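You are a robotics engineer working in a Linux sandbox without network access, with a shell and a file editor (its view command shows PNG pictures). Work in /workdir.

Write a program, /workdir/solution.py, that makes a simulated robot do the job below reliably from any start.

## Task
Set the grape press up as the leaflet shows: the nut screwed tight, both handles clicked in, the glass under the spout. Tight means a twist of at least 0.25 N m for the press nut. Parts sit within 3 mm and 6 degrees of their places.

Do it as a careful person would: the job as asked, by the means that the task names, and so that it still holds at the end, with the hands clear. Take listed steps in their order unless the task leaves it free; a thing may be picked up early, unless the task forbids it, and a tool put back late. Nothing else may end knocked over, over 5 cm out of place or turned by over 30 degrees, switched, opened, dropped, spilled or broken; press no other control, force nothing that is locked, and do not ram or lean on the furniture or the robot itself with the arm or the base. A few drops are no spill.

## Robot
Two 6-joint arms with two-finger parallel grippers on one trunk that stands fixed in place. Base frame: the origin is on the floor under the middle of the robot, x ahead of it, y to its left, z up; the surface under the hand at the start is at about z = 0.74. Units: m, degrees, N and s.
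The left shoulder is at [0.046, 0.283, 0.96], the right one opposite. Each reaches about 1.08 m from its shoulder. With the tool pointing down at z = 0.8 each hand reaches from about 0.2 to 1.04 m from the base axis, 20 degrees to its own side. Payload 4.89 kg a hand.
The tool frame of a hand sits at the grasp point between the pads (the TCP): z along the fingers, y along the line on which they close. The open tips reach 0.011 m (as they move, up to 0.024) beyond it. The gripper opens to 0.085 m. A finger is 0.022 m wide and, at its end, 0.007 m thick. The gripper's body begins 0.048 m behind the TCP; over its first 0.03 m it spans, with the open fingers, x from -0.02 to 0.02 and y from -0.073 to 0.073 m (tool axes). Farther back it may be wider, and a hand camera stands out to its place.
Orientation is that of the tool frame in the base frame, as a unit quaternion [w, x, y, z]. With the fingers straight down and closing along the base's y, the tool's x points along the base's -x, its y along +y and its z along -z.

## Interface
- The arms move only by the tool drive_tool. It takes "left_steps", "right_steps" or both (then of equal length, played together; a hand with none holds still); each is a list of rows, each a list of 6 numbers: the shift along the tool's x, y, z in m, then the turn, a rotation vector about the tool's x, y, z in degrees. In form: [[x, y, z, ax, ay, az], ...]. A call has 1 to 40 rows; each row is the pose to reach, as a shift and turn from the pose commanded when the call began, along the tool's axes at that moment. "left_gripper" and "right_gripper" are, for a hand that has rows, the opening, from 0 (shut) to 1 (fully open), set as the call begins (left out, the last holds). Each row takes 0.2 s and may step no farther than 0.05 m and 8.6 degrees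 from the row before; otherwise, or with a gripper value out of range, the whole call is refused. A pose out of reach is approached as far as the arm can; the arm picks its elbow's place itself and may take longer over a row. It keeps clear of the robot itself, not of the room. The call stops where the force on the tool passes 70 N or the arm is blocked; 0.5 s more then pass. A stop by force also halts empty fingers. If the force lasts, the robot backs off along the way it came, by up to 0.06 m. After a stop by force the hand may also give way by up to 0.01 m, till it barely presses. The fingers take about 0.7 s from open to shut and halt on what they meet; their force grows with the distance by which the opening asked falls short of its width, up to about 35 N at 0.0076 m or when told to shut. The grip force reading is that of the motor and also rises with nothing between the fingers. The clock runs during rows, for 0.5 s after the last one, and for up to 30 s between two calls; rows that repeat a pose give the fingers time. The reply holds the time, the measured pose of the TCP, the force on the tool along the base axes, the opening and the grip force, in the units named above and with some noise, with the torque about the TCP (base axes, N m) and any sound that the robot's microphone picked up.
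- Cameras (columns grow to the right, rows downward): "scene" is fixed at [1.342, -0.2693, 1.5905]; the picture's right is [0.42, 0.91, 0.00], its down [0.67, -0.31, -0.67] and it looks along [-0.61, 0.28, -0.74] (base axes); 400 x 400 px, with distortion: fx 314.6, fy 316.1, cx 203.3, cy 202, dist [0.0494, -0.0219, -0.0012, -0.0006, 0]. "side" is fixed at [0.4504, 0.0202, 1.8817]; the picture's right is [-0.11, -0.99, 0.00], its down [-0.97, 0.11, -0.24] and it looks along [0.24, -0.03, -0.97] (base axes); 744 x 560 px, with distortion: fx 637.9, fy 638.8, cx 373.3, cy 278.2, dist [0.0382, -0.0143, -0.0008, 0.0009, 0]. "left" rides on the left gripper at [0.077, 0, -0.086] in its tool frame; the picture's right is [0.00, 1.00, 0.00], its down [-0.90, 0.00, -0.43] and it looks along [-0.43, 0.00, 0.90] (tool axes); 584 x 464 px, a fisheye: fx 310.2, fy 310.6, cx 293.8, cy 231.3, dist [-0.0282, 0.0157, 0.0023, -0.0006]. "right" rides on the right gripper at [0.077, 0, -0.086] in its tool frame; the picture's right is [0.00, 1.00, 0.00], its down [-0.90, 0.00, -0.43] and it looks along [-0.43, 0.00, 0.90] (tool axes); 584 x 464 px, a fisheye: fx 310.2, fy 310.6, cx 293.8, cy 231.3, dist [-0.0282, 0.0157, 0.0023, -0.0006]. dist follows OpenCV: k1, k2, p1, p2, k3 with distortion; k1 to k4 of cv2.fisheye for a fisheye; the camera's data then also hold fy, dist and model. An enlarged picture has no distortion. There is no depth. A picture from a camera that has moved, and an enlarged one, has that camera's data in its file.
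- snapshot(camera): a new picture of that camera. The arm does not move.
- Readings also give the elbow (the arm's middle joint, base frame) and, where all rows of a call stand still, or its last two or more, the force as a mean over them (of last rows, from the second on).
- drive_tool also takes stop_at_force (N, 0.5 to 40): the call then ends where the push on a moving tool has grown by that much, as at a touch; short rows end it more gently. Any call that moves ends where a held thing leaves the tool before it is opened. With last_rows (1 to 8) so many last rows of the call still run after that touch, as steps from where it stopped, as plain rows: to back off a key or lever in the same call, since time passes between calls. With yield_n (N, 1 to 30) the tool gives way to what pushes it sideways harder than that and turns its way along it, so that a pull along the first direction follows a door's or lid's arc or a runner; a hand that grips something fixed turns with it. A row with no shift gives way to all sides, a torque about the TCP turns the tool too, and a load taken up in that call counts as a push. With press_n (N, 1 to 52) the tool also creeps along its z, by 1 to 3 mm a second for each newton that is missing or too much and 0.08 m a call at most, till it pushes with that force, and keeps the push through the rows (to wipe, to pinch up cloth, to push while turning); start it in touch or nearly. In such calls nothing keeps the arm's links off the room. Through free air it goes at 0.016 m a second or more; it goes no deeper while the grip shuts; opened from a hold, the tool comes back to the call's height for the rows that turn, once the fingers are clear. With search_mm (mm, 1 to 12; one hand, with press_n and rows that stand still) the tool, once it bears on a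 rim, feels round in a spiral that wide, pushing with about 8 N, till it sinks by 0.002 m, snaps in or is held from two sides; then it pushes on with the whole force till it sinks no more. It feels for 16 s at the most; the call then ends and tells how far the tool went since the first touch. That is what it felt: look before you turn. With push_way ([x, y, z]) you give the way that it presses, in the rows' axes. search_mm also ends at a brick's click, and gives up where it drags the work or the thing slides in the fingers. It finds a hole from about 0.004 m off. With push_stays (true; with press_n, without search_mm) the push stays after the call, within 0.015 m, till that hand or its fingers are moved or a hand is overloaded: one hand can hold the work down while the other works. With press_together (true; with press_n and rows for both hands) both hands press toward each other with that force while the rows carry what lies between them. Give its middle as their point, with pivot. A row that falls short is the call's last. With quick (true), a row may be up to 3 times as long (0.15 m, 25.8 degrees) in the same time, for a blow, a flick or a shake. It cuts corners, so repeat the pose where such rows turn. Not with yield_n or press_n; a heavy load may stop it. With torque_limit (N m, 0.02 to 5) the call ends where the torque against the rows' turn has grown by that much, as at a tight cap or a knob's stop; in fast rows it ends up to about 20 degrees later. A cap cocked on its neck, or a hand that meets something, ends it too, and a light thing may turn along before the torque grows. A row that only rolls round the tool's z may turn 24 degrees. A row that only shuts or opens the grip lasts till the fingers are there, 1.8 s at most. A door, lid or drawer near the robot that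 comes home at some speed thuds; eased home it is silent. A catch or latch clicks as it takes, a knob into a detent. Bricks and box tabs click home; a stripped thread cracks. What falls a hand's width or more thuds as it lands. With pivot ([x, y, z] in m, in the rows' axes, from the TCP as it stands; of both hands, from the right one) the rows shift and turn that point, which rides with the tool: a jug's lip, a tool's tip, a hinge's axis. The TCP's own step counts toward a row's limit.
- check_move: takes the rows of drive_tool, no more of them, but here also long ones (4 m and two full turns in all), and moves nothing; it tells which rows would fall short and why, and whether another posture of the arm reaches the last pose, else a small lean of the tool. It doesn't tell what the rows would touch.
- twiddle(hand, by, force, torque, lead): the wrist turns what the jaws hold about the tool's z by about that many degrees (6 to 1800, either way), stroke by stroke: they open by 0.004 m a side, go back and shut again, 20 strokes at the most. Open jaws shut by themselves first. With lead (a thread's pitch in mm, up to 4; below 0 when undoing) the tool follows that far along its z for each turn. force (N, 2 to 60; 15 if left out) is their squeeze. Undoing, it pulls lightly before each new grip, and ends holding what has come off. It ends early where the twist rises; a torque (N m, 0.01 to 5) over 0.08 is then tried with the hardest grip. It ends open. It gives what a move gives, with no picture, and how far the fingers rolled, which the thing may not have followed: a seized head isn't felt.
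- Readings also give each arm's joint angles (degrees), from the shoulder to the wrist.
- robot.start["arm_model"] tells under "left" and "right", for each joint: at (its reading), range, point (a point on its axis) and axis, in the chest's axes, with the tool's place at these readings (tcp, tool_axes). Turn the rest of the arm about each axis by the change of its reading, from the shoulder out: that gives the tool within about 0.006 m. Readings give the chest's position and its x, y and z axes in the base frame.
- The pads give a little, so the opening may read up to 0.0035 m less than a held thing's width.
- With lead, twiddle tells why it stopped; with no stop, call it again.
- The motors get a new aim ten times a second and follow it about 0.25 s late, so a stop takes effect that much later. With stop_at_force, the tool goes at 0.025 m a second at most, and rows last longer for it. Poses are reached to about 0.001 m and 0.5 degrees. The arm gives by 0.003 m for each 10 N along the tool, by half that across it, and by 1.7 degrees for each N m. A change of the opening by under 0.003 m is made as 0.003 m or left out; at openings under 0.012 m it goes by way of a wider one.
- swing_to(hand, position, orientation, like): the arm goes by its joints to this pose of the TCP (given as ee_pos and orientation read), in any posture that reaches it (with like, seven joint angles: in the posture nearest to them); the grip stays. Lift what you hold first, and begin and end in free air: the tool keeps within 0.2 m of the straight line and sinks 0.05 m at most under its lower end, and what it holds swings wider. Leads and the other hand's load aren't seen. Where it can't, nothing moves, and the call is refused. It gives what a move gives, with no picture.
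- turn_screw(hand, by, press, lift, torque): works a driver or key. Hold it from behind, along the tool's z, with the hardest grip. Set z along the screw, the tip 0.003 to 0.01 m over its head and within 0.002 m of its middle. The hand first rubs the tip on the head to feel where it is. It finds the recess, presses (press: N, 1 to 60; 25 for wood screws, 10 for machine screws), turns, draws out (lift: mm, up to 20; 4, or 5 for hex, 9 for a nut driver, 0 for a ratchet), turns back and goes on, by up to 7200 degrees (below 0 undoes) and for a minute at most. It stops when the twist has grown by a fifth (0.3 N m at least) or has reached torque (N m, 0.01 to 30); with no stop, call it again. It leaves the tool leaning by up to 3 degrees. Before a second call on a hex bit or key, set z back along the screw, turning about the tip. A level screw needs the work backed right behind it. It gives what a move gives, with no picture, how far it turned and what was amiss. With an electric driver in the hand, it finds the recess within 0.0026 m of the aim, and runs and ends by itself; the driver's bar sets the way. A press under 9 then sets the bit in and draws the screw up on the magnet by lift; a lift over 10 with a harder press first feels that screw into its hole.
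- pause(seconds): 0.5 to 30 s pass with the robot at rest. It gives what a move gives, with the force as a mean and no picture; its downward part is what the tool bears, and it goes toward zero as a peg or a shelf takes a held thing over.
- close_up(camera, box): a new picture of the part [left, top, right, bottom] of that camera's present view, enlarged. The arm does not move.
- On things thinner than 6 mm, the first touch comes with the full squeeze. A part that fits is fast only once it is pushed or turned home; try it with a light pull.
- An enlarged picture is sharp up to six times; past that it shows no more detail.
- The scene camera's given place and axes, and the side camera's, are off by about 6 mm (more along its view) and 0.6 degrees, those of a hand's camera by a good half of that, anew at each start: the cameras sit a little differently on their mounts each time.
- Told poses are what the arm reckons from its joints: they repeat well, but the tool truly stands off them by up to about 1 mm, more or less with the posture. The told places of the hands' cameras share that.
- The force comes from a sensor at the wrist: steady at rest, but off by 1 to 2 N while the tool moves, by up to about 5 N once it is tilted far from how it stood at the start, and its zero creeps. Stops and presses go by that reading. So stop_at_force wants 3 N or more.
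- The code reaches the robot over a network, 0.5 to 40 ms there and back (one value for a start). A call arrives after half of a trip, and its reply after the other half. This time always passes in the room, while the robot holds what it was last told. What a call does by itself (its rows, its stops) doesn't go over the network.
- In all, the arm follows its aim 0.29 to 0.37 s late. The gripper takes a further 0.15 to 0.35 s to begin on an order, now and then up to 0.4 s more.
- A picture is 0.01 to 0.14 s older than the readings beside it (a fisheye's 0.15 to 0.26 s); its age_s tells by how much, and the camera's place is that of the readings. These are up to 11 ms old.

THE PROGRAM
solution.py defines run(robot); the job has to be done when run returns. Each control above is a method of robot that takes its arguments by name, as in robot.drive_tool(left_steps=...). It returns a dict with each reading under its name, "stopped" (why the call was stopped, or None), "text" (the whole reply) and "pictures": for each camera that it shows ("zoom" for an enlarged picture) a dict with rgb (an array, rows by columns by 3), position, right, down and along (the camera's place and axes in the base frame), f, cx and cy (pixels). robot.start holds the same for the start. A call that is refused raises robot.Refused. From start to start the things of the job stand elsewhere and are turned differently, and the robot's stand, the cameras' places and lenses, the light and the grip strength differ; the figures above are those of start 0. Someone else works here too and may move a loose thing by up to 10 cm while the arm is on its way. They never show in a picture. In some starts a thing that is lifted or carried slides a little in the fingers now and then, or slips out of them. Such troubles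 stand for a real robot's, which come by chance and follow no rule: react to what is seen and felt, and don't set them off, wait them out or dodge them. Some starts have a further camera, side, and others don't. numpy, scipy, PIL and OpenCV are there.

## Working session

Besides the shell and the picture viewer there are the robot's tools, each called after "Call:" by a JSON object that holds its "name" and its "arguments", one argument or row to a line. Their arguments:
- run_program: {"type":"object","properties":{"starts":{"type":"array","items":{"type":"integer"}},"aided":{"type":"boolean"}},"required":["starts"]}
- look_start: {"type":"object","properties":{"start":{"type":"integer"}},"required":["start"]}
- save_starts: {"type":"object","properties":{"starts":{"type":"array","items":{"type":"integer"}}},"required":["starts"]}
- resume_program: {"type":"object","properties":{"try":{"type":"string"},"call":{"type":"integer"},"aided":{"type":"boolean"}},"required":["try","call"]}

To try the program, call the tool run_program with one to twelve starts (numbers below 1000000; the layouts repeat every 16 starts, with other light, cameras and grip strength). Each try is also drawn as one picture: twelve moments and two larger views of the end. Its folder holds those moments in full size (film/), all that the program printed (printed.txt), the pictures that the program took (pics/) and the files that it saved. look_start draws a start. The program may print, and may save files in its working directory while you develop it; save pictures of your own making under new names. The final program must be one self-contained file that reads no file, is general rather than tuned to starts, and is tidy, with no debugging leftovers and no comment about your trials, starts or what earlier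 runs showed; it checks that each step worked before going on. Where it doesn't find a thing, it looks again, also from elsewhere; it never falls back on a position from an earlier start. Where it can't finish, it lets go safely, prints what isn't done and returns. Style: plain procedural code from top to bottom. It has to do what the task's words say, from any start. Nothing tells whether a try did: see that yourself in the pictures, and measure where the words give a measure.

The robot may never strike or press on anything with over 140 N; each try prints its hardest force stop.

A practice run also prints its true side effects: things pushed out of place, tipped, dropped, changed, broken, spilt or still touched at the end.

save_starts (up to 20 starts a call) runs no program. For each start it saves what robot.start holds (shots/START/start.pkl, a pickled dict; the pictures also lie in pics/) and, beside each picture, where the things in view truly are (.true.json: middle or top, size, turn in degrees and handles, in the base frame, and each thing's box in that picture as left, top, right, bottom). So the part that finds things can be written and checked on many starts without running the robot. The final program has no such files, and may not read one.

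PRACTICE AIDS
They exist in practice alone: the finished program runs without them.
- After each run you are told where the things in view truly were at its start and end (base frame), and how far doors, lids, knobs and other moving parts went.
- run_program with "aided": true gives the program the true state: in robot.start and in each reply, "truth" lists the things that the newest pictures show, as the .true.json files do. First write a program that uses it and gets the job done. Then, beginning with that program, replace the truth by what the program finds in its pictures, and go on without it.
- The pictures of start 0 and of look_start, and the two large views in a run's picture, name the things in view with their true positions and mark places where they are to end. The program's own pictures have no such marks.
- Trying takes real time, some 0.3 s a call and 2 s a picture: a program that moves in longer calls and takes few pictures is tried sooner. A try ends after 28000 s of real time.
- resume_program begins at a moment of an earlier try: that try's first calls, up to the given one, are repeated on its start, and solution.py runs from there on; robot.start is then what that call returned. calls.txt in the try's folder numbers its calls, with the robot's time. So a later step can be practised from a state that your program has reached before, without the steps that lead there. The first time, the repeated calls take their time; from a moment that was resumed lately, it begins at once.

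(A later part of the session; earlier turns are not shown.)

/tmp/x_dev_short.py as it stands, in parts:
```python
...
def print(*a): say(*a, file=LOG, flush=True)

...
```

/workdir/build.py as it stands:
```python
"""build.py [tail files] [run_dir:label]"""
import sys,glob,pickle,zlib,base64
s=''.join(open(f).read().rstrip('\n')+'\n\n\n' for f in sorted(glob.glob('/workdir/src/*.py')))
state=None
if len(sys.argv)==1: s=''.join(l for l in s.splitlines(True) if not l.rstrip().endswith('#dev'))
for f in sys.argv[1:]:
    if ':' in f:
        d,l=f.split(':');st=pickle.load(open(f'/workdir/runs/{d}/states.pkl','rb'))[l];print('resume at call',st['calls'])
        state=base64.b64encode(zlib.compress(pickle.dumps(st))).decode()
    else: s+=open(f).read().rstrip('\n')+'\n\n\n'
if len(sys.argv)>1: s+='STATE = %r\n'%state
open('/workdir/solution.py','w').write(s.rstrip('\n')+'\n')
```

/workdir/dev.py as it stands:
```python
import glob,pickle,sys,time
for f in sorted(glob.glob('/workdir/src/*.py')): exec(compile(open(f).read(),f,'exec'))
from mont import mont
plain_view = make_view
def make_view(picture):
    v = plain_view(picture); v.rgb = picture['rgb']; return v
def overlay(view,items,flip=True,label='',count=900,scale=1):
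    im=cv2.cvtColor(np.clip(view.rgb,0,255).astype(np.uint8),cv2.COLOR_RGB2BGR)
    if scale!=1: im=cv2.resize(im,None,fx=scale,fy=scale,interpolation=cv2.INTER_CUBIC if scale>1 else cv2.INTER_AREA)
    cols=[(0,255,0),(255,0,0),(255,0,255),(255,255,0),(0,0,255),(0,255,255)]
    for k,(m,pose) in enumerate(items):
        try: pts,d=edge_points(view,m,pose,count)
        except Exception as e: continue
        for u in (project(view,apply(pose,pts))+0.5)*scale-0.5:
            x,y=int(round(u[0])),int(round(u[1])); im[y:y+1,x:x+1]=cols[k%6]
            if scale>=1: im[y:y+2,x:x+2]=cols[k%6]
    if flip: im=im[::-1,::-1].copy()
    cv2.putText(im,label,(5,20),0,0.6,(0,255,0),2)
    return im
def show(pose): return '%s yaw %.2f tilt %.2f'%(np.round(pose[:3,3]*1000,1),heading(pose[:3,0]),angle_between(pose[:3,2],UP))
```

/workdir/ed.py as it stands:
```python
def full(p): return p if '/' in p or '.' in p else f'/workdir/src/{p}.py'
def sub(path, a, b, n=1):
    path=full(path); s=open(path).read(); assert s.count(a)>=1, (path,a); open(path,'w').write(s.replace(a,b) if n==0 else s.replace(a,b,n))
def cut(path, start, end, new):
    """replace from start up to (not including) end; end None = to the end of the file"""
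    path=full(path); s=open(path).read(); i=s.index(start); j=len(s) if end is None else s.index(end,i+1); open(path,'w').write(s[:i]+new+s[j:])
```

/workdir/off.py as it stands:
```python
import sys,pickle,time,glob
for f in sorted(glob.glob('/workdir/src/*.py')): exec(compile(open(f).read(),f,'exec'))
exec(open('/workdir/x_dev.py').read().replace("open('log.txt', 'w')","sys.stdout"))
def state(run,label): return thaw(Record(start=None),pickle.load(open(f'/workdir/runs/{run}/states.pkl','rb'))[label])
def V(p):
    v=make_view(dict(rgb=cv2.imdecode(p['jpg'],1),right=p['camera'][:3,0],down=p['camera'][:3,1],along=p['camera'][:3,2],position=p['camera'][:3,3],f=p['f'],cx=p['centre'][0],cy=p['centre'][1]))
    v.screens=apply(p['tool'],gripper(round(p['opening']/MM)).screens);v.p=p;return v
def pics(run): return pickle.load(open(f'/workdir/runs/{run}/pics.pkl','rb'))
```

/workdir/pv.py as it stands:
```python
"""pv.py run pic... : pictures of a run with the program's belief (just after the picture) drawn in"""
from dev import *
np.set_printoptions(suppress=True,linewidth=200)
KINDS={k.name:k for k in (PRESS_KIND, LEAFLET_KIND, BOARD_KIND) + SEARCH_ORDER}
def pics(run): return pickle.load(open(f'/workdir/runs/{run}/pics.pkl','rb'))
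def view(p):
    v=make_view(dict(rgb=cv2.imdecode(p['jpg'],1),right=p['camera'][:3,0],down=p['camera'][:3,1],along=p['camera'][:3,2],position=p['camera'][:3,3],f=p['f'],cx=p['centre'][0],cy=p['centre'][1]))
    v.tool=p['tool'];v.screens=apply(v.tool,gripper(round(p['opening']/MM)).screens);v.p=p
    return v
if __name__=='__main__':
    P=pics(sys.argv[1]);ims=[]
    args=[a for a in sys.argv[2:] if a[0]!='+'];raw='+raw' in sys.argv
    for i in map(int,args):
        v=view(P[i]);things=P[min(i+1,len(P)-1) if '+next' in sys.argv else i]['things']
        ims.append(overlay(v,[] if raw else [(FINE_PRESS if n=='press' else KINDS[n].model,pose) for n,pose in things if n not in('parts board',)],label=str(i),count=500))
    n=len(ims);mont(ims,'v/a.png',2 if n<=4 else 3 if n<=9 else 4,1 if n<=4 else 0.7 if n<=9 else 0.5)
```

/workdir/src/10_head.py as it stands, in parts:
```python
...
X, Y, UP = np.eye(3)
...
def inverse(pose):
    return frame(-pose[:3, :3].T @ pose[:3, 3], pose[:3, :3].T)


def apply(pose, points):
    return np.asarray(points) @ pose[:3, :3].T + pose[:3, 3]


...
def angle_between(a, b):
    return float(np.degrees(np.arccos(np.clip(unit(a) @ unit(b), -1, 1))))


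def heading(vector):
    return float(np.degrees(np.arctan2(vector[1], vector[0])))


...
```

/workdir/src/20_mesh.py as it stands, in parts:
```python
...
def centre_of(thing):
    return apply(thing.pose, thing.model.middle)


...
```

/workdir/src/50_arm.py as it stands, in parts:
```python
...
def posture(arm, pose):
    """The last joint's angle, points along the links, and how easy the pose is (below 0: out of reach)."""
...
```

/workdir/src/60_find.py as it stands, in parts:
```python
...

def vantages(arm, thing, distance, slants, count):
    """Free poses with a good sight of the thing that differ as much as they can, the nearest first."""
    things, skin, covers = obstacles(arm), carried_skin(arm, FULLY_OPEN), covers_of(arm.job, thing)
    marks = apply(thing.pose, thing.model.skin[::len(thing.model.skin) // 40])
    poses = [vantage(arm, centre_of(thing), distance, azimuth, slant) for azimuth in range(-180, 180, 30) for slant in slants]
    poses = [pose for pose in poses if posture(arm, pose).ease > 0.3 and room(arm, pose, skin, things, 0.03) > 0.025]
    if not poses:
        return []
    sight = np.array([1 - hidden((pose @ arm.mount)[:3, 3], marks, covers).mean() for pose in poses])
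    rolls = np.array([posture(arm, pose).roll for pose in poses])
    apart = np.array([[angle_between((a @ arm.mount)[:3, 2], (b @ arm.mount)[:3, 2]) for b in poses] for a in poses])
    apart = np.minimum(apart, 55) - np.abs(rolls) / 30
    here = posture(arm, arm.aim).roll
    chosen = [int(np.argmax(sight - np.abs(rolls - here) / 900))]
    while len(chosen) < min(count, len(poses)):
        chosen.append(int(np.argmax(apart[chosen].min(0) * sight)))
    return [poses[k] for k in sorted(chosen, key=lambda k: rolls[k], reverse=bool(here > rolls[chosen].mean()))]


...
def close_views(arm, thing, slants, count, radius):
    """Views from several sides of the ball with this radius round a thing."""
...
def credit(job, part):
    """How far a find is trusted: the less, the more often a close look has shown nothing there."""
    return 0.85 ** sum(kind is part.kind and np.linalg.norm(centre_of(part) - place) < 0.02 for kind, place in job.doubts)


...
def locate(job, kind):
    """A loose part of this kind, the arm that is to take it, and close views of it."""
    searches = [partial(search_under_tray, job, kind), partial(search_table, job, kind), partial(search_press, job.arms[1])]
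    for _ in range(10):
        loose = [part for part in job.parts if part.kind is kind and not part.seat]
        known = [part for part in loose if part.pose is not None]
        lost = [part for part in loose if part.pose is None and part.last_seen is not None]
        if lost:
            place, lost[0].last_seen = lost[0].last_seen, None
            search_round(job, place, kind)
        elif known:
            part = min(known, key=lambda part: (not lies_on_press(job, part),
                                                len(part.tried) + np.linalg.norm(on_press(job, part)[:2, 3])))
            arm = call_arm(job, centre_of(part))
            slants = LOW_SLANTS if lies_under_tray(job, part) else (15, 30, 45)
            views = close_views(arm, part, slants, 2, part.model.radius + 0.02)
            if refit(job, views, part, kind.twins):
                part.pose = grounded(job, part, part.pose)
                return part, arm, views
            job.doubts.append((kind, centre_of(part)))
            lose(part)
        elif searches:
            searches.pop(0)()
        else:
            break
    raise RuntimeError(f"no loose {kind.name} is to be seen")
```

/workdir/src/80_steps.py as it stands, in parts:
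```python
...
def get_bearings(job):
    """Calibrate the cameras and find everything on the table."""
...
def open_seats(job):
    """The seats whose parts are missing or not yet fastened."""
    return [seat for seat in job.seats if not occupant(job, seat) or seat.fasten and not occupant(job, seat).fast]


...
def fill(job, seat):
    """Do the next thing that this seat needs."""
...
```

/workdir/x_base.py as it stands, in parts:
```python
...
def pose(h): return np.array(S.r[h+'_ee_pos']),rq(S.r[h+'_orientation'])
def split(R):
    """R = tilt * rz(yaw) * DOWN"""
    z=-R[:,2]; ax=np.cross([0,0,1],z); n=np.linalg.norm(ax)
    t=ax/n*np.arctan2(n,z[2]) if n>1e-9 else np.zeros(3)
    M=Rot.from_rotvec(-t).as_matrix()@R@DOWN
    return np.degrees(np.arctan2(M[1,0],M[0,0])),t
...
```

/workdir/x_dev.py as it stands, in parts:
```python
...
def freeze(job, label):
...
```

View /workdir/v/a.png

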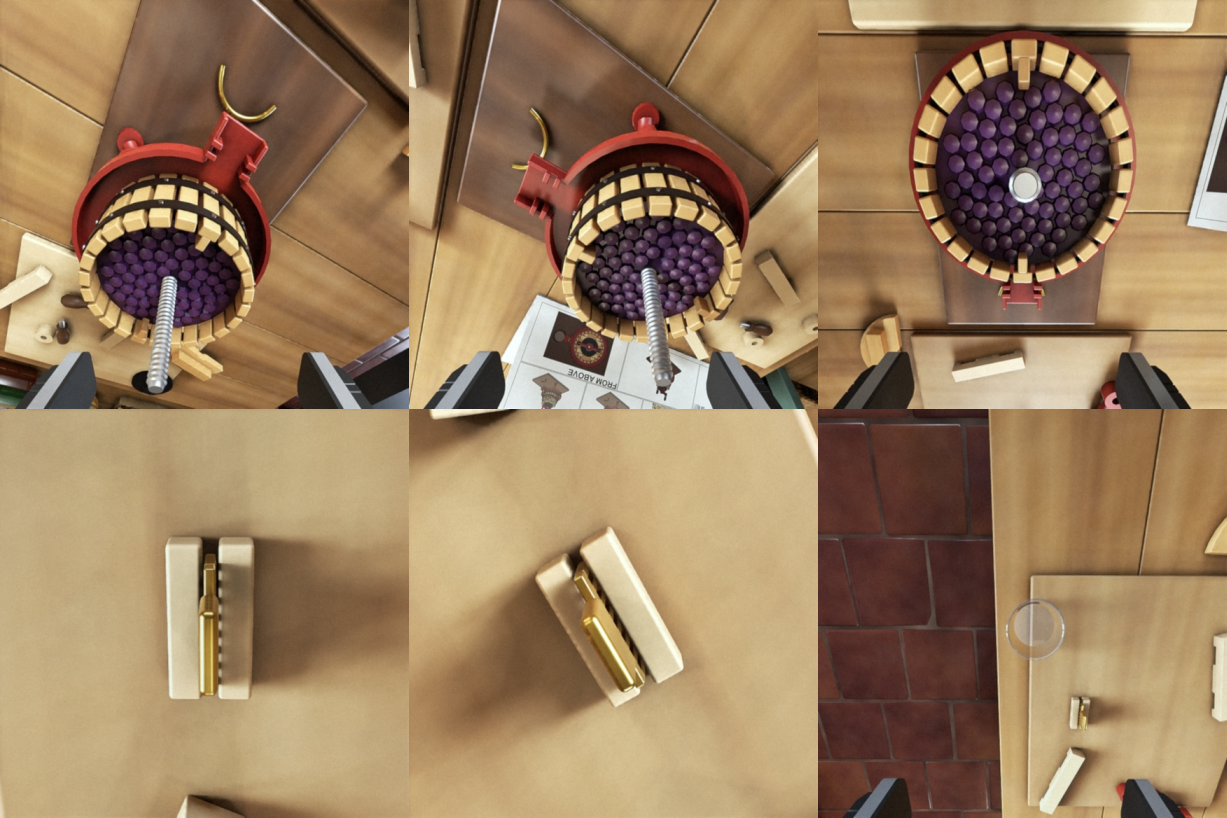

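```bash
cd /workdir && cat > /tmp/g1.py <<'EOF'
import glob,re,collections,numpy as np
S=collections.defaultdict(list)
for f in sorted(glob.glob('/workdir/runs/0[23][0-9]_*/log.txt')):
    r=f.split('/')[-2]
    if r[:3] not in('026','027','028','030','032'): continue
    L=open(f).read().split('\n')
    for i,l in enumerate(L):
        m=re.match(r'refit (.*?) \[(.*?)\] yaw (\S+) tilt (\S+) (\S+) \[(.*)\]',l)
        if m:
            z=float(m.group(2).split()[2])
            if z<775 and not(m.group(1)=='glass' and any(x.startswith('SITS glass') for x in L[i:i+2])):
                S[m.group(1)].append((float(m.group(5)),r,z,m.group(4),m.group(6)))
for k,v in S.items():
    v.sort(); print(k,len(v),np.percentile([x[0] for x in v],[5,25,50,75]).round(2))
    for x in v[:(14 if k=='grate' else 7)]: print('    ',x)
EOF
python /tmp/g1.py
```

```text
grate 51 [0.45 0.5  0.54 0.58]
     (0.43, '028_start140', 750.5, '0.9', '0.31 0.55')
     (0.45, '026_start106', 752.5, '0.4', '0.44 0.46')
     (0.45, '028_start133', 750.3, '0.6', '0.44 0.47')
     (0.45, '030_start152', 751.6, '1.1', '0.42 0.49')
     (0.46, '027_start120', 752.2, '1.7', '0.39 0.54')
     (0.46, '032_start163', 750.2, '0.7', '0.4  0.53')
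     (0.47, '026_start104', 751.2, '0.8', '0.44 0.51')
     (0.48, '028_start125', 750.3, '0.9', '0.47 0.5 ')
     (0.49, '026_start105', 750.3, '0.6', '0.38 0.59')
     (0.49, '026_start108', 750.7, '0.7', '0.44 0.53')
     (0.49, '027_start118', 753.0, '0.8', '0.44 0.55')
     (0.49, '028_start126', 752.4, '1.2', '0.43 0.56')
     (0.5, '026_start107', 751.9, '0.5', '0.45 0.56')
     (0.51, '027_start121', 749.7, '0.6', '0.41 0.52')
half round board 172 [0.64 0.67 0.71 0.75]
     (0.04, '028_start129', 752.5, '174.4', '0.03 0.03')
     (0.14, '030_start148', 764.1, '171.5', '0.06 0.17')
     (0.56, '027_start119', 752.8, '1.4', '0.56 0.57')
     (0.62, '028_start129', 740.6, '0.5', '0.52 0.7 ')
     (0.62, '030_start151', 753.3, '1.2', '0.61 0.62')
     (0.63, '026_start102', 751.2, '1.0', '0.56 0.64')
     (0.63, '027_start112', 751.9, '12.2', '0.63 0.63')
notched block 216 [0.62 0.69 0.73 0.78]
     (0.05, '030_start143', 756.5, '4.2', '0.03 0.05')
     (0.06, '030_start146', 759.6, '4.0', '0.05 0.05')
     (0.16, '026_start104', 770.1, '6.6', '0.05 0.14')
     (0.56, '026_start111', 760.3, '0.1', '0.49 0.7 ')
     (0.58, '027_start118', 749.0, '92.6', '0.57 0.59')
     (0.58, '028_start126', 760.0, '0.3', '0.43 0.82')
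     (0.59, '027_start119', 760.0, '13.4', '0.55 0.64')
thrust plate 52 [0.56 0.6  0.64 0.69]
     (0.52, '028_start129', 752.3, '0.4', '0.47 0.56')
     (0.55, '026_start108', 753.1, '0.5', '0.54 0.56')
     (0.55, '027_start124', 752.9, '0.4', '0.51 0.58')
     (0.56, '026_start109', 748.4, '12.8', '0.45 0.62')
     (0.56, '028_start130', 753.3, '0.1', '0.5 0.6')
     (0.56, '030_start151', 752.4, '17.9', '0.34 0.74')
     (0.57, '027_start120', 753.0, '0.5', '0.51 0.62')
nut 50 [0.59 0.63 0.64 0.66]
     (0.56, '027_start118', 746.9, '24.0', '0.53 0.58')
     (0.58, '026_start105', 752.5, '0.0', '0.47 0.67')
     (0.59, '026_start105', 752.3, '2.2', '0.51 0.65')
     (0.59, '026_start108', 747.8, '31.3', '0.57 0.6 ')
     (0.59, '030_start151', 753.1, '0.3', '0.57 0.61')
     (0.6, '028_start156', 749.0, '31.2', '0.57 0.61')
     (0.61, '026_start106', 752.4, '0.4', '0.57 0.65')
handle 122 [0.6  0.7  0.76 0.82]
     (0.5, '027_start122', 750.4, '89.6', '0.33 0.63')
     (0.55, '027_start124', 762.4, '90.4', '0.43 0.75')
     (0.57, '026_start108', 762.1, '90.3', '0.45 0.77')
     (0.59, '026_start109', 762.0, '89.7', '0.46 0.76')
     (0.59, '027_start122', 751.2, '89.3', '0.55 0.6 ')
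     (0.6, '030_start148', 761.3, '90.2', '0.42 0.76')
     (0.6, '030_start152', 761.3, '90.1', '0.42 0.76')
glass 76 [0.46 0.5  0.52 0.53]
     (0.43, '030_start144', 750.0, '25.5', '0.4  0.42')
     (0.45, '026_start107', 752.3, '0.0', '0.42 0.47')
     (0.45, '030_start149', 752.6, '0.1', '0.42 0.48')
     (0.46, '026_start100', 749.5, '22.2', '0.42 0.46')
     (0.46, '026_start106', 751.4, '0.4', '0.44 0.45')
     (0.46, '027_start117', 752.9, '0.6', '0.46 0.46')
     (0.46, '028_start156', 752.6, '0.3', '0.43 0.45')
```

```bash
cd /workdir && cat > /tmp/e2.py <<'EOF'
import sys
sys.path.insert(0,'/workdir')
from ed import *
sub('60_find','''def vantages(arm, thing, distance, slants, count):
    """Free poses with a good sight of the thing that differ as much as they can, the nearest first."""
''','''def spanned(camera, points):
    """The area that the points span as this camera sees them."""
    local = apply(inverse(camera), points)
    return cv2.contourArea(cv2.convexHull((local[:, :2] / local[:, 2:]).astype(np.float32)))


def vantages(arm, thing, distance, slants, count):
    """Free poses that differ as much as they can, with the thing neither hidden nor edge-on; the nearest first."""
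''')
sub('60_find','''    rolls = np.array([posture(arm, pose).roll for pose in poses])
''','''    areas = np.array([spanned(pose @ arm.mount, marks) for pose in poses])
    sight *= np.minimum(areas / (0.6 * areas.max()), 1)
    rolls = np.array([posture(arm, pose).roll for pose in poses])
''')
sub('60_find','''            views = close_views(arm, part, slants, 2, part.model.radius + 0.02)
''','''            views = close_views(arm, part, slants, 2 if credit(job, part) == 1 else 4, part.model.radius + 0.02)
''')
EOF
python /tmp/e2.py && cat > /tmp/x_grate.py <<'EOF'
def script(job):
    get_bearings(job)
    freeze(job, 'bearings')
    fill(job, open_seats(job)[0])
EOF
python build.py x_dev.py /tmp/x_grate.py && cat > /tmp/v1.py <<'EOF'
exec(open('/workdir/off.py').read())
job=state('032_start163','bearings');arm=job.arms[1]
for part in job.parts:
    for n in (2,4):
        P=vantages(job.arms[0 if centre_of(part)[1]>0.1 else 1],part,0.2,(15,30,45),n)
        print(part.kind.name,round(heading(part.pose[:3,0])),[(round(heading(centre_of(part)-(p@arm.mount)[:3,3])),round(angle_between(centre_of(part)-(p@arm.mount)[:3,3],-UP))) for p in P])
EOF
python /tmp/v1.py
```

```text
grate 90 [(-30, 45), (60, 30)]
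grate 90 [(-120, 30), (-30, 45), (60, 30), (150, 45)]
half round board 87 [(30, 15), (-60, 45)]
half round board 87 [(120, 45), (30, 15), (-60, 45), (-120, 45)]
half round board -18 [(1, 15), (90, 45)]
half round board -18 [(-90, 45), (1, 15), (90, 45), (150, 45)]
notched block 14 [(30, 15), (-60, 45)]
notched block 14 [(120, 45), (30, 15), (-60, 45), (-120, 45)]
notched block 157 [(0, 15), (90, 45)]
notched block 157 [(-90, 45), (0, 15), (90, 45), (150, 45)]
notched block 60 [(1, 15), (90, 45)]
notched block 60 [(-90, 45), (1, 15), (90, 45), (151, 15)]
notched block 73 [(1, 15), (-90, 45)]
notched block 73 [(120, 30), (1, 15), (-90, 45), (-149, 15)]
thrust plate -3 [(31, 15), (-60, 45)]
thrust plate -3 [(120, 45), (31, 15), (-60, 45), (-120, 45)]
nut 65 [(0, 15), (90, 45)]
nut 65 [(-90, 45), (0, 15), (90, 45), (150, 45)]
handle -163 [(1, 15), (90, 45)]
handle -163 [(-90, 45), (1, 15), (90, 45), (150, 45)]
handle -97 [(1, 15), (-90, 45)]
handle -97 [(120, 30), (1, 15), (-90, 45), (-150, 45)]
glass 3 [(0, 15), (-90, 45)]
glass 3 [(90, 45), (0, 15), (-90, 45), (-150, 45)]
```

Call:
{"name": "run_program", "arguments": {
  "starts": [163,140,106,133,152,120],
  "aided": true
}}

```text
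start 163: the program ran to its end; ended at 221 s after 100 calls; force stops 0; side effects: none; picture: runs/033_start163/film.png
truly, at the start (base frame, m): grape press middle [0.63, 0.1, 0.853], turned -90.0 degrees; half round board middle [0.491, 0.363, 0.766], turned -19.0 degrees; half round board middle [0.442, -0.081, 0.754], turned 87.0 degrees; notched block middle [0.62, 0.342, 0.761], turned 73.0 degrees; notched block middle [0.587, -0.093, 0.761], turned -166.0 degrees; notched block middle [0.765, 0.329, 0.761], turned 60.0 degrees; notched block middle [0.726, -0.269, 0.761], turned 157.0 degrees; thrust plate middle [0.517, 0.471, 0.762], turned 115.0 degrees; brass grate middle [0.63, -0.252, 0.771], turned -90.0 degrees; tasting glass middle [0.532, -0.308, 0.778], turned -72.0 degrees; press nut middle [0.76, -0.14, 0.764], turned -115.0 degrees; press handle middle [0.687, 0.314, 0.761], turned 109.0 degrees; press handle middle [0.698, 0.391, 0.761], turned -166.0 degrees; pale press parts board middle [0.63, 0.382, 0.754], turned -90.0 degrees; press leaflet middle [0.915, 0.295, 0.873], turned -91.0 degrees; dark press parts board middle [0.63, -0.182, 0.752], turned -90.0 degrees
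truly, at the end (base frame, m): grape press middle [0.63, 0.1, 0.853], turned -90.0 degrees; half round board middle [0.491, 0.363, 0.766], turned -19.0 degrees; half round board middle [0.442, -0.081, 0.754], turned 87.0 degrees; notched block middle [0.62, 0.342, 0.761], turned 73.0 degrees; notched block middle [0.587, -0.093, 0.761], turned -166.0 degrees; notched block middle [0.765, 0.329, 0.761], turned 60.0 degrees; notched block middle [0.726, -0.269, 0.761], turned 157.0 degrees; thrust plate middle [0.517, 0.471, 0.762], turned 115.0 degrees; brass grate middle [0.63, 0.043, 0.837], turned -90.0 degrees; tasting glass middle [0.532, -0.308, 0.778], turned -72.0 degrees; press nut middle [0.76, -0.14, 0.764], turned -115.0 degrees; press handle middle [0.687, 0.314, 0.761], turned 109.0 degrees; press handle middle [0.698, 0.391, 0.761], turned -166.0 degrees; dark press parts board middle [0.63, -0.182, 0.752], turned -90.0 degrees; pale press parts board middle [0.63, 0.382, 0.754], turned -90.0 degrees; press leaflet middle [0.915, 0.295, 0.873], turned -91.0 degrees
open 11

start 140: the program ran to its end; ended at 220 s after 99 calls; force stops 0; side effects: none; picture: runs/033_start140/film.png
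truly, at the start (base frame, m): grape press middle [0.738, -0.121, 0.853], turned 0.0 degrees; half round board middle [0.556, 0.106, 0.762], turned -172.0 degrees; half round board middle [0.522, -0.38, 0.76], turned 175.0 degrees; notched block middle [0.681, 0.122, 0.761], turned 35.0 degrees; notched block middle [0.73, -0.35, 0.761], turned 44.0 degrees; notched block middle [0.77, 0.166, 0.761], turned 98.0 degrees; notched block middle [0.83, -0.332, 0.761], turned 39.0 degrees; thrust plate middle [0.659, 0.273, 0.762], turned -28.0 degrees; brass grate middle [0.711, -0.44, 0.771], turned -88.0 degrees; tasting glass middle [0.626, -0.474, 0.778], turned -132.0 degrees; press nut middle [0.752, -0.512, 0.758], turned -176.0 degrees; press handle middle [0.852, 0.116, 0.761], turned 162.0 degrees; press handle middle [0.795, 0.301, 0.761], turned -179.0 degrees; dark press parts board middle [0.708, -0.37, 0.752], turned -88.0 degrees; pale press parts board middle [0.73, 0.174, 0.754], turned -91.0 degrees
truly, at the end (base frame, m): grape press middle [0.738, -0.121, 0.853], turned 0.0 degrees; half round board middle [0.556, 0.106, 0.762], turned -172.0 degrees; half round board middle [0.521, -0.38, 0.76], turned 175.0 degrees; notched block middle [0.681, 0.122, 0.761], turned 35.0 degrees; notched block middle [0.73, -0.35, 0.761], turned 44.0 degrees; notched block middle [0.77, 0.166, 0.761], turned 98.0 degrees; notched block middle [0.83, -0.332, 0.761], turned 39.0 degrees; thrust plate middle [0.659, 0.273, 0.762], turned -28.0 degrees; brass grate middle [0.795, -0.121, 0.837], turned -180.0 degrees; tasting glass middle [0.626, -0.474, 0.778], turned -132.0 degrees; press nut middle [0.752, -0.512, 0.758], turned -176.0 degrees; press handle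 middle [0.852, 0.116, 0.761], turned 162.0 degrees; press handle middle [0.795, 0.301, 0.761], turned -179.0 degrees; press leaflet middle [1.02, 0.045, 0.873], turned -98.0 degrees; dark press parts board middle [0.708, -0.37, 0.752], turned -88.0 degrees; pale press parts board middle [0.73, 0.174, 0.754], turned -91.0 degrees
open 11

start 106: the program ran to its end; ended at 298 s after 155 calls; force stops 0; side effects: none; picture: runs/033_start106/film.png
truly, at the start (base frame, m): grape press middle [0.692, -0.07, 0.853], turned -176.0 degrees; half round board middle [0.563, 0.148, 0.763], turned 4.0 degrees; half round board middle [0.614, -0.3, 0.766], turned -3.0 degrees; notched block middle [0.762, 0.343, 0.761], turned 173.0 degrees; notched block middle [0.746, -0.258, 0.761], turned -73.0 degrees; notched block middle [0.752, 0.226, 0.761], turned 95.0 degrees; notched block middle [0.843, -0.264, 0.761], turned 163.0 degrees; thrust plate middle [0.586, 0.31, 0.762], turned -163.0 degrees; brass grate middle [0.745, -0.406, 0.771], turned -90.0 degrees; tasting glass middle [0.603, -0.412, 0.778], turned 179.0 degrees; press nut middle [0.879, -0.408, 0.764], turned -10.0 degrees; press handle middle [0.796, 0.178, 0.761], turned 116.0 degrees; press handle middle [0.907, 0.236, 0.749], turned 28.0 degrees; pale press parts board middle [0.726, 0.233, 0.754], turned -90.0 degrees
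truly, at the end (base frame, m): grape press middle [0.692, -0.07, 0.853], turned -176.0 degrees; half round board middle [0.563, 0.148, 0.763], turned 4.0 degrees; half round board middle [0.614, -0.3, 0.766], turned -3.0 degrees; notched block middle [0.762, 0.343, 0.761], turned 173.0 degrees; notched block middle [0.746, -0.258, 0.761], turned -73.0 degrees; notched block middle [0.752, 0.226, 0.761], turned 95.0 degrees; notched block middle [0.843, -0.264, 0.761], turned 163.0 degrees; thrust plate middle [0.586, 0.31, 0.762], turned -163.0 degrees; brass grate middle [0.635, -0.074, 0.837], turned 4.0 degrees; tasting glass middle [0.603, -0.412, 0.778], turned 179.0 degrees; press nut middle [0.879, -0.408, 0.764], turned -10.0 degrees; press handle middle [0.796, 0.178, 0.761], turned 116.0 degrees; press handle middle [0.907, 0.236, 0.749], turned 28.0 degrees; dark press parts board middle [0.746, -0.336, 0.752], turned -90.0 degrees; pale press parts board middle [0.726, 0.233, 0.754], turned -90.0 degrees
open 11

start 133: the program ran to its end; ended at 243 s after 113 calls; force stops 0; side effects: none; picture: runs/033_start133/film.png
truly, at the start (base frame, m): grape press middle [0.764, -0.055, 0.853], turned -90.0 degrees; half round board middle [0.574, 0.122, 0.762], turned -77.0 degrees; half round board middle [0.571, -0.224, 0.764], turned 2.0 degrees; notched block middle [0.86, 0.341, 0.761], turned -89.0 degrees; notched block middle [0.773, -0.337, 0.761], turned 179.0 degrees; notched block middle [0.867, 0.18, 0.761], turned 72.0 degrees; notched block middle [0.737, -0.253, 0.761], turned -90.0 degrees; thrust plate middle [0.594, 0.37, 0.76], turned -134.0 degrees; brass grate middle [0.73, -0.402, 0.771], turned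 -90.0 degrees; tasting glass middle [0.653, -0.436, 0.778], turned 101.0 degrees; press nut middle [0.848, -0.283, 0.764], turned -7.0 degrees; press handle middle [0.671, 0.241, 0.761], turned -168.0 degrees; press handle middle [0.674, 0.127, 0.761], turned 85.0 degrees; pale press parts board middle [0.739, 0.239, 0.754], turned -93.0 degrees; dark press parts board middle [0.73, -0.332, 0.752], turned -90.0 degrees
truly, at the end (base frame, m): grape press middle [0.764, -0.055, 0.853], turned -90.0 degrees; half round board middle [0.574, 0.122, 0.762], turned -77.0 degrees; half round board middle [0.571, -0.224, 0.764], turned 2.0 degrees; notched block middle [0.86, 0.341, 0.761], turned -89.0 degrees; notched block middle [0.773, -0.337, 0.761], turned 179.0 degrees; notched block middle [0.867, 0.18, 0.761], turned 72.0 degrees; notched block middle [0.737, -0.253, 0.761], turned -90.0 degrees; thrust plate middle [0.594, 0.37, 0.76], turned -134.0 degrees; brass grate middle [0.764, -0.113, 0.837], turned 89.0 degrees; tasting glass middle [0.653, -0.436, 0.778], turned 101.0 degrees; press nut middle [0.848, -0.283, 0.764], turned -6.0 degrees; press handle middle [0.671, 0.241, 0.761], turned -168.0 degrees; press handle middle [0.674, 0.127, 0.761], turned 85.0 degrees; dark press parts board middle [0.73, -0.332, 0.752], turned -90.0 degrees; press leaflet middle [1.022, 0.123, 0.873], turned -91.0 degrees; pale press parts board middle [0.739, 0.239, 0.754], turned -93.0 degrees
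open 11

start 152: the program ran to its end; ended at 239 s after 104 calls; force stops 0; side effects: none; picture: runs/033_start152/film.png
truly, at the start (base frame, m): grape press middle [0.671, 0.059, 0.853], turned -9.0 degrees; half round board middle [0.623, 0.266, 0.766], turned -179.0 degrees; half round board middle [0.579, -0.144, 0.766], turned -91.0 degrees; notched block middle [0.842, 0.227, 0.761], turned 178.0 degrees; notched block middle [0.695, -0.174, 0.761], turned -85.0 degrees; notched block middle [0.76, 0.277, 0.761], turned -90.0 degrees; notched block middle [0.754, -0.154, 0.761], turned -112.0 degrees; thrust plate middle [0.659, 0.393, 0.762], turned -111.0 degrees; brass grate middle [0.73, -0.296, 0.771], turned -85.0 degrees; tasting glass middle [0.553, -0.304, 0.766], turned -153.0 degrees; press nut middle [0.888, -0.236, 0.758], turned -116.0 degrees; press handle middle [0.82, 0.431, 0.761], turned -146.0 degrees; press handle middle [0.72, 0.265, 0.761], turned 142.0 degrees; dark press parts board middle [0.725, -0.226, 0.752], turned -85.0 degrees; pale press parts board middle [0.73, 0.332, 0.754], turned -90.0 degrees
truly, at the end (base frame, m): grape press middle [0.671, 0.059, 0.853], turned -9.0 degrees; half round board middle [0.623, 0.266, 0.766], turned -179.0 degrees; half round board middle [0.579, -0.144, 0.766], turned -91.0 degrees; notched block middle [0.842, 0.227, 0.761], turned 178.0 degrees; notched block middle [0.695, -0.174, 0.761], turned -85.0 degrees; notched block middle [0.76, 0.277, 0.761], turned -90.0 degrees; notched block middle [0.754, -0.154, 0.761], turned -112.0 degrees; thrust plate middle [0.659, 0.393, 0.762], turned -111.0 degrees; brass grate middle [0.727, 0.05, 0.837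], turned 171.0 degrees; tasting glass middle [0.553, -0.304, 0.766], turned -153.0 degrees; press nut middle [0.888, -0.236, 0.758], turned -116.0 degrees; press handle middle [0.82, 0.431, 0.761], turned -146.0 degrees; press handle middle [0.72, 0.265, 0.761], turned 142.0 degrees; dark press parts board middle [0.725, -0.226, 0.752], turned -85.0 degrees; pale press parts board middle [0.73, 0.332, 0.754], turned -90.0 degrees; press leaflet middle [1.024, 0.216, 0.873], turned -94.0 degrees
open 11

start 120: the program ran to its end; ended at 228 s after 102 calls; force stops 0; side effects: none; picture: runs/033_start120/film.png
truly, at the start (base frame, m): grape press middle [0.671, 0.059, 0.853], turned -9.0 degrees; half round board middle [0.623, 0.266, 0.766], turned -179.0 degrees; half round board middle [0.579, -0.144, 0.766], turned -91.0 degrees; notched block middle [0.842, 0.227, 0.761], turned 178.0 degrees; notched block middle [0.695, -0.174, 0.761], turned -85.0 degrees; notched block middle [0.76, 0.277, 0.761], turned -90.0 degrees; notched block middle [0.754, -0.154, 0.761], turned -112.0 degrees; thrust plate middle [0.659, 0.393, 0.762], turned -111.0 degrees; brass grate middle [0.73, -0.296, 0.771], turned -85.0 degrees; tasting glass middle [0.553, -0.304, 0.766], turned -153.0 degrees; press nut middle [0.888, -0.236, 0.758], turned -116.0 degrees; press handle middle [0.82, 0.431, 0.761], turned -146.0 degrees; press handle middle [0.72, 0.265, 0.761], turned 142.0 degrees; pale press parts board middle [0.73, 0.332, 0.754], turned -90.0 degrees; dark press parts board middle [0.725, -0.226, 0.752], turned -85.0 degrees
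truly, at the end (base frame, m): grape press middle [0.671, 0.059, 0.853], turned -9.0 degrees; half round board middle [0.623, 0.266, 0.766], turned -179.0 degrees; half round board middle [0.579, -0.144, 0.766], turned -91.0 degrees; notched block middle [0.842, 0.227, 0.761], turned 178.0 degrees; notched block middle [0.695, -0.174, 0.761], turned -85.0 degrees; notched block middle [0.76, 0.277, 0.761], turned -90.0 degrees; notched block middle [0.754, -0.154, 0.761], turned -112.0 degrees; thrust plate middle [0.659, 0.393, 0.762], turned -111.0 degrees; brass grate middle [0.727, 0.05, 0.837], turned 171.0 degrees; tasting glass middle [0.553, -0.304, 0.766], turned -153.0 degrees; press nut middle [0.888, -0.236, 0.758], turned -116.0 degrees; press handle middle [0.82, 0.431, 0.761], turned -146.0 degrees; press handle middle [0.72, 0.265, 0.761], turned 142.0 degrees; dark press parts board middle [0.725, -0.226, 0.752], turned -85.0 degrees; pale press parts board middle [0.73, 0.332, 0.754], turned -90.0 degrees; press leaflet middle [1.024, 0.216, 0.873], turned -94.0 degrees
open 11
```

```bash
cd /workdir && for s in 163 140 106 133 152 120; do echo == $s; sed -n '/STATE bearings/,$p' runs/033_start$s/log.txt | grep -v "^holds\|^hold \|STATE" | cut -c1-130 | grep "refit\|before\|TRUE\|touch\|SITS\|Setb\|The "; done; grep -v "(pic" runs/033_start106/log.txt | head -40 | cut -c1-120
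```

```text
== 163
refit grate [ 629.5 -251.9  752.3] yaw 90.0 tilt 1.2 0.55 [0.51 0.51]
before taking [0.1 -0.2 0.6 -0.7 -0.5 -0.1] 0.6
   (pic 36 call 85 t=192) TRUE held off (tool axes) [-0.4 -0.3  1.1] tilt 0 (thought 0)
   (pic 37 call 87 t=195) TRUE held off (tool axes) [-0.3  0.3  1.3] tilt 3 (thought 0)
   (pic 38 call 88 t=195) TRUE held off (tool axes) [-0.3  0.2  1.3] tilt 3 (thought 0)
   (pic 39 call 91 t=202) TRUE held off (tool axes) [-0.3 -0.5  0.9] tilt 3 (thought 0)
   (pic 40 call 92 t=202) TRUE held off (tool axes) [-0.1 -0.5  1.1] tilt 3 (thought 1)
touch 0.9 [0.3 0.6 1.3]
refit grate [629.9  41.3 818.9] yaw -90.2 tilt 5.1 0.52 [0.45 0.59]
SITS grate [-1.   0.   0.1] 1.0
== 140
refit grate [ 710.3 -439.2  752.6] yaw 92.2 tilt 1.1 0.57 [0.51 0.56]
before taking [0.4 -1.0 0.5 -2.4 -0.8 -0.9] 0.67
   (pic 35 call 83 t=184) TRUE held off (tool axes) [ 0.1 -0.5  1.4] tilt 0 (thought 1)
   (pic 36 call 86 t=193) TRUE held off (tool axes) [ 0.1 -0.2  0.9] tilt 2 (thought 0)
   (pic 37 call 87 t=193) TRUE held off (tool axes) [ 0.5 -0.2  0.9] tilt 2 (thought 1)
   (pic 38 call 90 t=201) TRUE held off (tool axes) [0.3 0.2 0.9] tilt 2 (thought 0)
   (pic 39 call 91 t=201) TRUE held off (tool axes) [0.4 0.3 0.8] tilt 2 (thought 1)
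touch 0.6 [ 0.8 -0.4  1.1]
refit grate [ 794.4 -119.3  817.4] yaw 178.5 tilt 3.4 0.5 [0.48 0.54]
SITS grate [-1.7  0.6 -1.1] 0.0
== 106
refit grate [ 744.9 -405.4  752.5] yaw 89.4 tilt 0.6 0.54 [0.51 0.57]
before taking [-0.1 -0.8 -0.2 -2.4 0.6 -1.2] 0.56
   (pic 62 call 138 t=266) TRUE held off (tool axes) [ 0.6 -0.1  0.3] tilt 0 (thought 2)
   (pic 63 call 140 t=270) TRUE held off (tool axes) [-0.1  0.1  0.6] tilt 3 (thought 0)
   (pic 64 call 141 t=270) TRUE held off (tool axes) [0.  0.1 0.7] tilt 3 (thought 0)
   (pic 65 call 144 t=277) TRUE held off (tool axes) [0.7 0.2 0. ] tilt 3 (thought 0)
   (pic 66 call 145 t=277) TRUE held off (tool axes) [0.7 0.2 0. ] tilt 3 (thought 0)
touch 17.5 [ 1.2  0.4 -0.4]
touch -0.3 [ 1.1  0.4 -0.5]
refit grate [634.4 -74.  817.8] yaw 3.6 tilt 2.1 0.53 [0.53 0.54]
SITS grate [-0.8  0.  -0.3] -1.9
== 133
refit grate [ 729.3 -400.9  751.1] yaw 89.7 tilt 1.1 0.57 [0.51 0.53]
before taking [0.3 -0.5 -0.2 -0.9 -0.4 0.8] 0.67
   (pic 36 call 85 t=187) TRUE held off (tool axes) [-0.9  0.6  0. ] tilt 0 (thought 0)
   (pic 37 call 88 t=194) TRUE held off (tool axes) [ 2.8 -0.9 -4.3] tilt 1 (thought 0)
   (pic 38 call 89 t=194) TRUE held off (tool axes) [ 3.  -0.8 -4. ] tilt 1 (thought 1)
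   (pic 39 call 92 t=202) TRUE held off (tool axes) [ 3.7 -1.3 -3.6] tilt 1 (thought 0)
   (pic 40 call 93 t=202) TRUE held off (tool axes) [ 3.7 -1.3 -3.6] tilt 1 (thought 0)
touch 14.3 [-0.3  0.6  0.3]
touch 14.7 [-0.4  0.   1.3]
touch 14.3 [-0.6  0.2  0.7]
touch 14.4 [-0.5  0.1  0.6]
touch 14.6 [-0.3  0.1  1. ]
touch 14.4 [0.  0.4 0.9]
touch -3.6 [-0.6  0.3  1.4]
refit grate [ 763.9 -112.   816.7] yaw -90.1 tilt 1.8 0.59 [0.57 0.6 ]
SITS grate [ 0.3  0.5 -0.5] -2.1
== 152
refit grate [ 730.6 -295.4  752.9] yaw 94.3 tilt 1.5 0.54 [0.44 0.47]
before taking [-0.0 -1.7 0.9 -4.1 -0.2 -0.4] 0.69
   (pic 36 call 85 t=197) TRUE held off (tool axes) [ 0.6 -0.5  1.7] tilt 0 (thought 3)
   (pic 37 call 88 t=206) TRUE held off (tool axes) [0.4 0.1 2.1] tilt 4 (thought 0)
   (pic 38 call 89 t=206) TRUE held off (tool axes) [0.5 0.1 2. ] tilt 4 (thought 1)
   (pic 39 call 92 t=214) TRUE held off (tool axes) [ 0.1 -0.3  1.9] tilt 4 (thought 0)
   (pic 40 call 93 t=214) TRUE held off (tool axes) [ 0.2 -0.3  1.8] tilt 4 (thought 0)
touch 18.9 [ 0.1  0.4 -0.1]
touch 1.2 [ 0.8 -0.4  0.6]
refit grate [727.5  50.4 818.6] yaw 168.3 tilt 2.8 0.55 [0.5  0.59]
SITS grate [-1.4 -0.  -0.7] -0.8
== 120
refit grate [ 730.  -295.4  752.5] yaw 94.6 tilt 1.1 0.53 [0.5  0.54]
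before taking [0.7 -0.7 -0.1 -1.0 -0.7 0.2] 0.53
   (pic 36 call 85 t=191) TRUE held off (tool axes) [0.3 0.2 0.1] tilt 0 (thought 1)
   (pic 37 call 88 t=200) TRUE held off (tool axes) [-0.1 -0.5  0.3] tilt 2 (thought 0)
   (pic 38 call 89 t=200) TRUE held off (tool axes) [ 0.2 -0.6  0.4] tilt 2 (thought 1)
   (pic 39 call 92 t=208) TRUE held off (tool axes) [-0.2 -0.   0.4] tilt 2 (thought 0)
   (pic 40 call 93 t=208) TRUE held off (tool axes) [-0.2 -0.1  0.4] tilt 2 (thought 1)
touch 0.3 [-0.2  0.2  0.1]
refit grate [727.5  50.3 817.7] yaw 168.6 tilt 3.1 0.43 [0.43 0.44]
SITS grate [-1.5 -0.1 -0.6] -0.3
found press [725.7 -69.2 740.3] yaw -176.7 tilt 0.0 0.61
found leaflet [923.1 131.4 741.4] yaw -2.0 tilt 0.4 0.58
found press [725.6 -69.4 740.4] yaw -176.6 tilt 0.0 0.64
calibration left [0.62 0.59 0.51 0.63 0.68 0.64 0.65]
found press [729.  -70.7 739.2] yaw -176.6 tilt 0.1 0.63
calibration right [0.59 0.63 0.61 0.58 0.64 0.67 0.6 ]
refound leaflet [922.9 132.4 741.3] yaw -1.8 tilt 1.0
found half round board [ 612.7 -330.8  751.8] yaw -2.9 tilt 0.5 0.75
found half round board [567.3 118.1 748.9] yaw 4.3 tilt 9.8 0.75
found thrust plate [585.2 309.9 751.7] yaw -2.3 tilt 0.4 0.69
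found nut [ 879.2 -407.9  751.4] yaw 169.7 tilt 1.1 0.66
found stand [745.2 313.  751.8] yaw -0.2 tilt 0.0 0.83
found stand [815.7 263.3 751.7] yaw -0.9 tilt 0.0 0.75
found grate's holder [ 745.  -406.1  750.9] yaw 90.1 tilt 0.0 0.61
found board [726.  232.6 740. ] yaw 0.3 tilt 0.2 0.59
found board [ 745.9 -336.3  740. ] yaw 179.5 tilt 0.2 0.52
found notched block [751.9 225.8 760.6] yaw 94.9 tilt 0.2 0.72
found notched block [762.2 343.6 760.6] yaw 173.7 tilt 5.0 0.71
found notched block [ 843.5 -264.6  760.4] yaw 162.6 tilt 2.1 0.7
found notched block [ 746.5 -258.   760.7] yaw 106.6 tilt 2.0 0.68
found handle [796.5 178.6 761.1] yaw -116.0 tilt 91.7 0.6
found glass [ 603.4 -412.5  751.4] yaw 2.0 tilt 0.8 0.56
found handle [904.2 235.4 746.8] yaw 12.7 tilt 92.9 0.46
== STATE bearings call 128 t 232.9 real 270 cpu 70
refit grate [ 744.9 -405.4  752.5] yaw 89.4 tilt 0.6 0.54 [0.51 0.57]
holds right 21 13
hold 0.27 0.0 0.012 0.0 [[-1.0, 0.0, 0.0, 0.0], [0.0, 1.0, 0.0, 0.0], [0.0, 0.0, -1.0, 0.048]]
before taking [-0.1 -0.8 -0.2 -2.4 0.6 -1.2] 0.56
grip 0.018 -0.0 27.1 [ 0.4  0.3 -0.5]
in hand [-0.3 0.0 -0.1 0.1 -1.3 -0.5] 0.71 
in hand [-0.2 0.1 -0.1 -0.1 -0.3 -0.4] 0.7 
press [0.2 -0.0 0.1 0.0 -0.0 0.1] [0.64]
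in hand [-0.0 0.0 0.0 -0.1 -0.1 -0.1] 0.72 
press [-0.4 0.1 0.3 -0.0 0.0 -0.1] [0.6]
touch 17.5 [ 1.2  0.4 -0.4]
touch -0.3 [ 1.1  0.4 -0.5]
press [0.2 -0.0 -0.5 -0.0 0.0 0.1] [0.64 0.58]
refit grate [634.4 -74.  817.8] yaw 3.6 tilt 2.1 0.53 [0.53 0.54]
SITS grate [-0.8  0.  -0.3] -1.9
```

```bash
cd /workdir && sed -n '/STATE bearings/,$p' runs/033_start133/log.txt | cut -c1-170 | head -24; python pv.py 033_start133 36 37 39 40
```

```text
== STATE bearings call 75 t 135.0 real 211 cpu 54
   (pic 33 call 77 t=168) 
   (pic 34 call 79 t=172) 
refit grate [ 729.3 -400.9  751.1] yaw 89.7 tilt 1.1 0.57 [0.51 0.53]
holds right 22 13
hold 0.27 0.0 0.012 0.0 [[1.0, -0.0, 0.0, 0.0], [-0.0, -1.0, 0.0, 0.0], [0.0, -0.0, -1.0, 0.048]]
   (pic 35 call 81 t=178) 
before taking [0.3 -0.5 -0.2 -0.9 -0.4 0.8] 0.67
grip 0.018 -0.0 45.1 [-0.3  0.6  0.5]
   (pic 36 call 85 t=187) TRUE held off (tool axes) [-0.9  0.6  0. ] tilt 0 (thought 0)
in hand [-0.2 0.3 0.0 0.2 -0.4 0.2] 0.46  [-3.0 0.1 4.0 0.1 -0.3 0.2] 0.7 SLID
   (pic 37 call 88 t=194) TRUE held off (tool axes) [ 2.8 -0.9 -4.3] tilt 1 (thought 0)
in hand [-0.6 -0.0 -0.3 0.0 -1.2 0.0] 0.73 
   (pic 38 call 89 t=194) TRUE held off (tool axes) [ 3.  -0.8 -4. ] tilt 1 (thought 1)
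press [0.6 0.6 0.4 0.1 -0.0 -0.0] [0.74]
   (pic 39 call 92 t=202) TRUE held off (tool axes) [ 3.7 -1.3 -3.6] tilt 1 (thought 0)
in hand [-0.1 0.0 -0.0 -0.0 -0.1 0.0] 0.75 
   (pic 40 call 93 t=202) TRUE held off (tool axes) [ 3.7 -1.3 -3.6] tilt 1 (thought 0)
press [-0.4 0.2 -0.1 0.0 -0.0 0.1] [0.73]
touch 14.3 [-0.3  0.6  0.3]
touch 14.7 [-0.4  0.   1.3]
touch 14.3 [-0.6  0.2  0.7]
touch 14.4 [-0.5  0.1  0.6]
touch 14.6 [-0.3  0.1  1. ]
```

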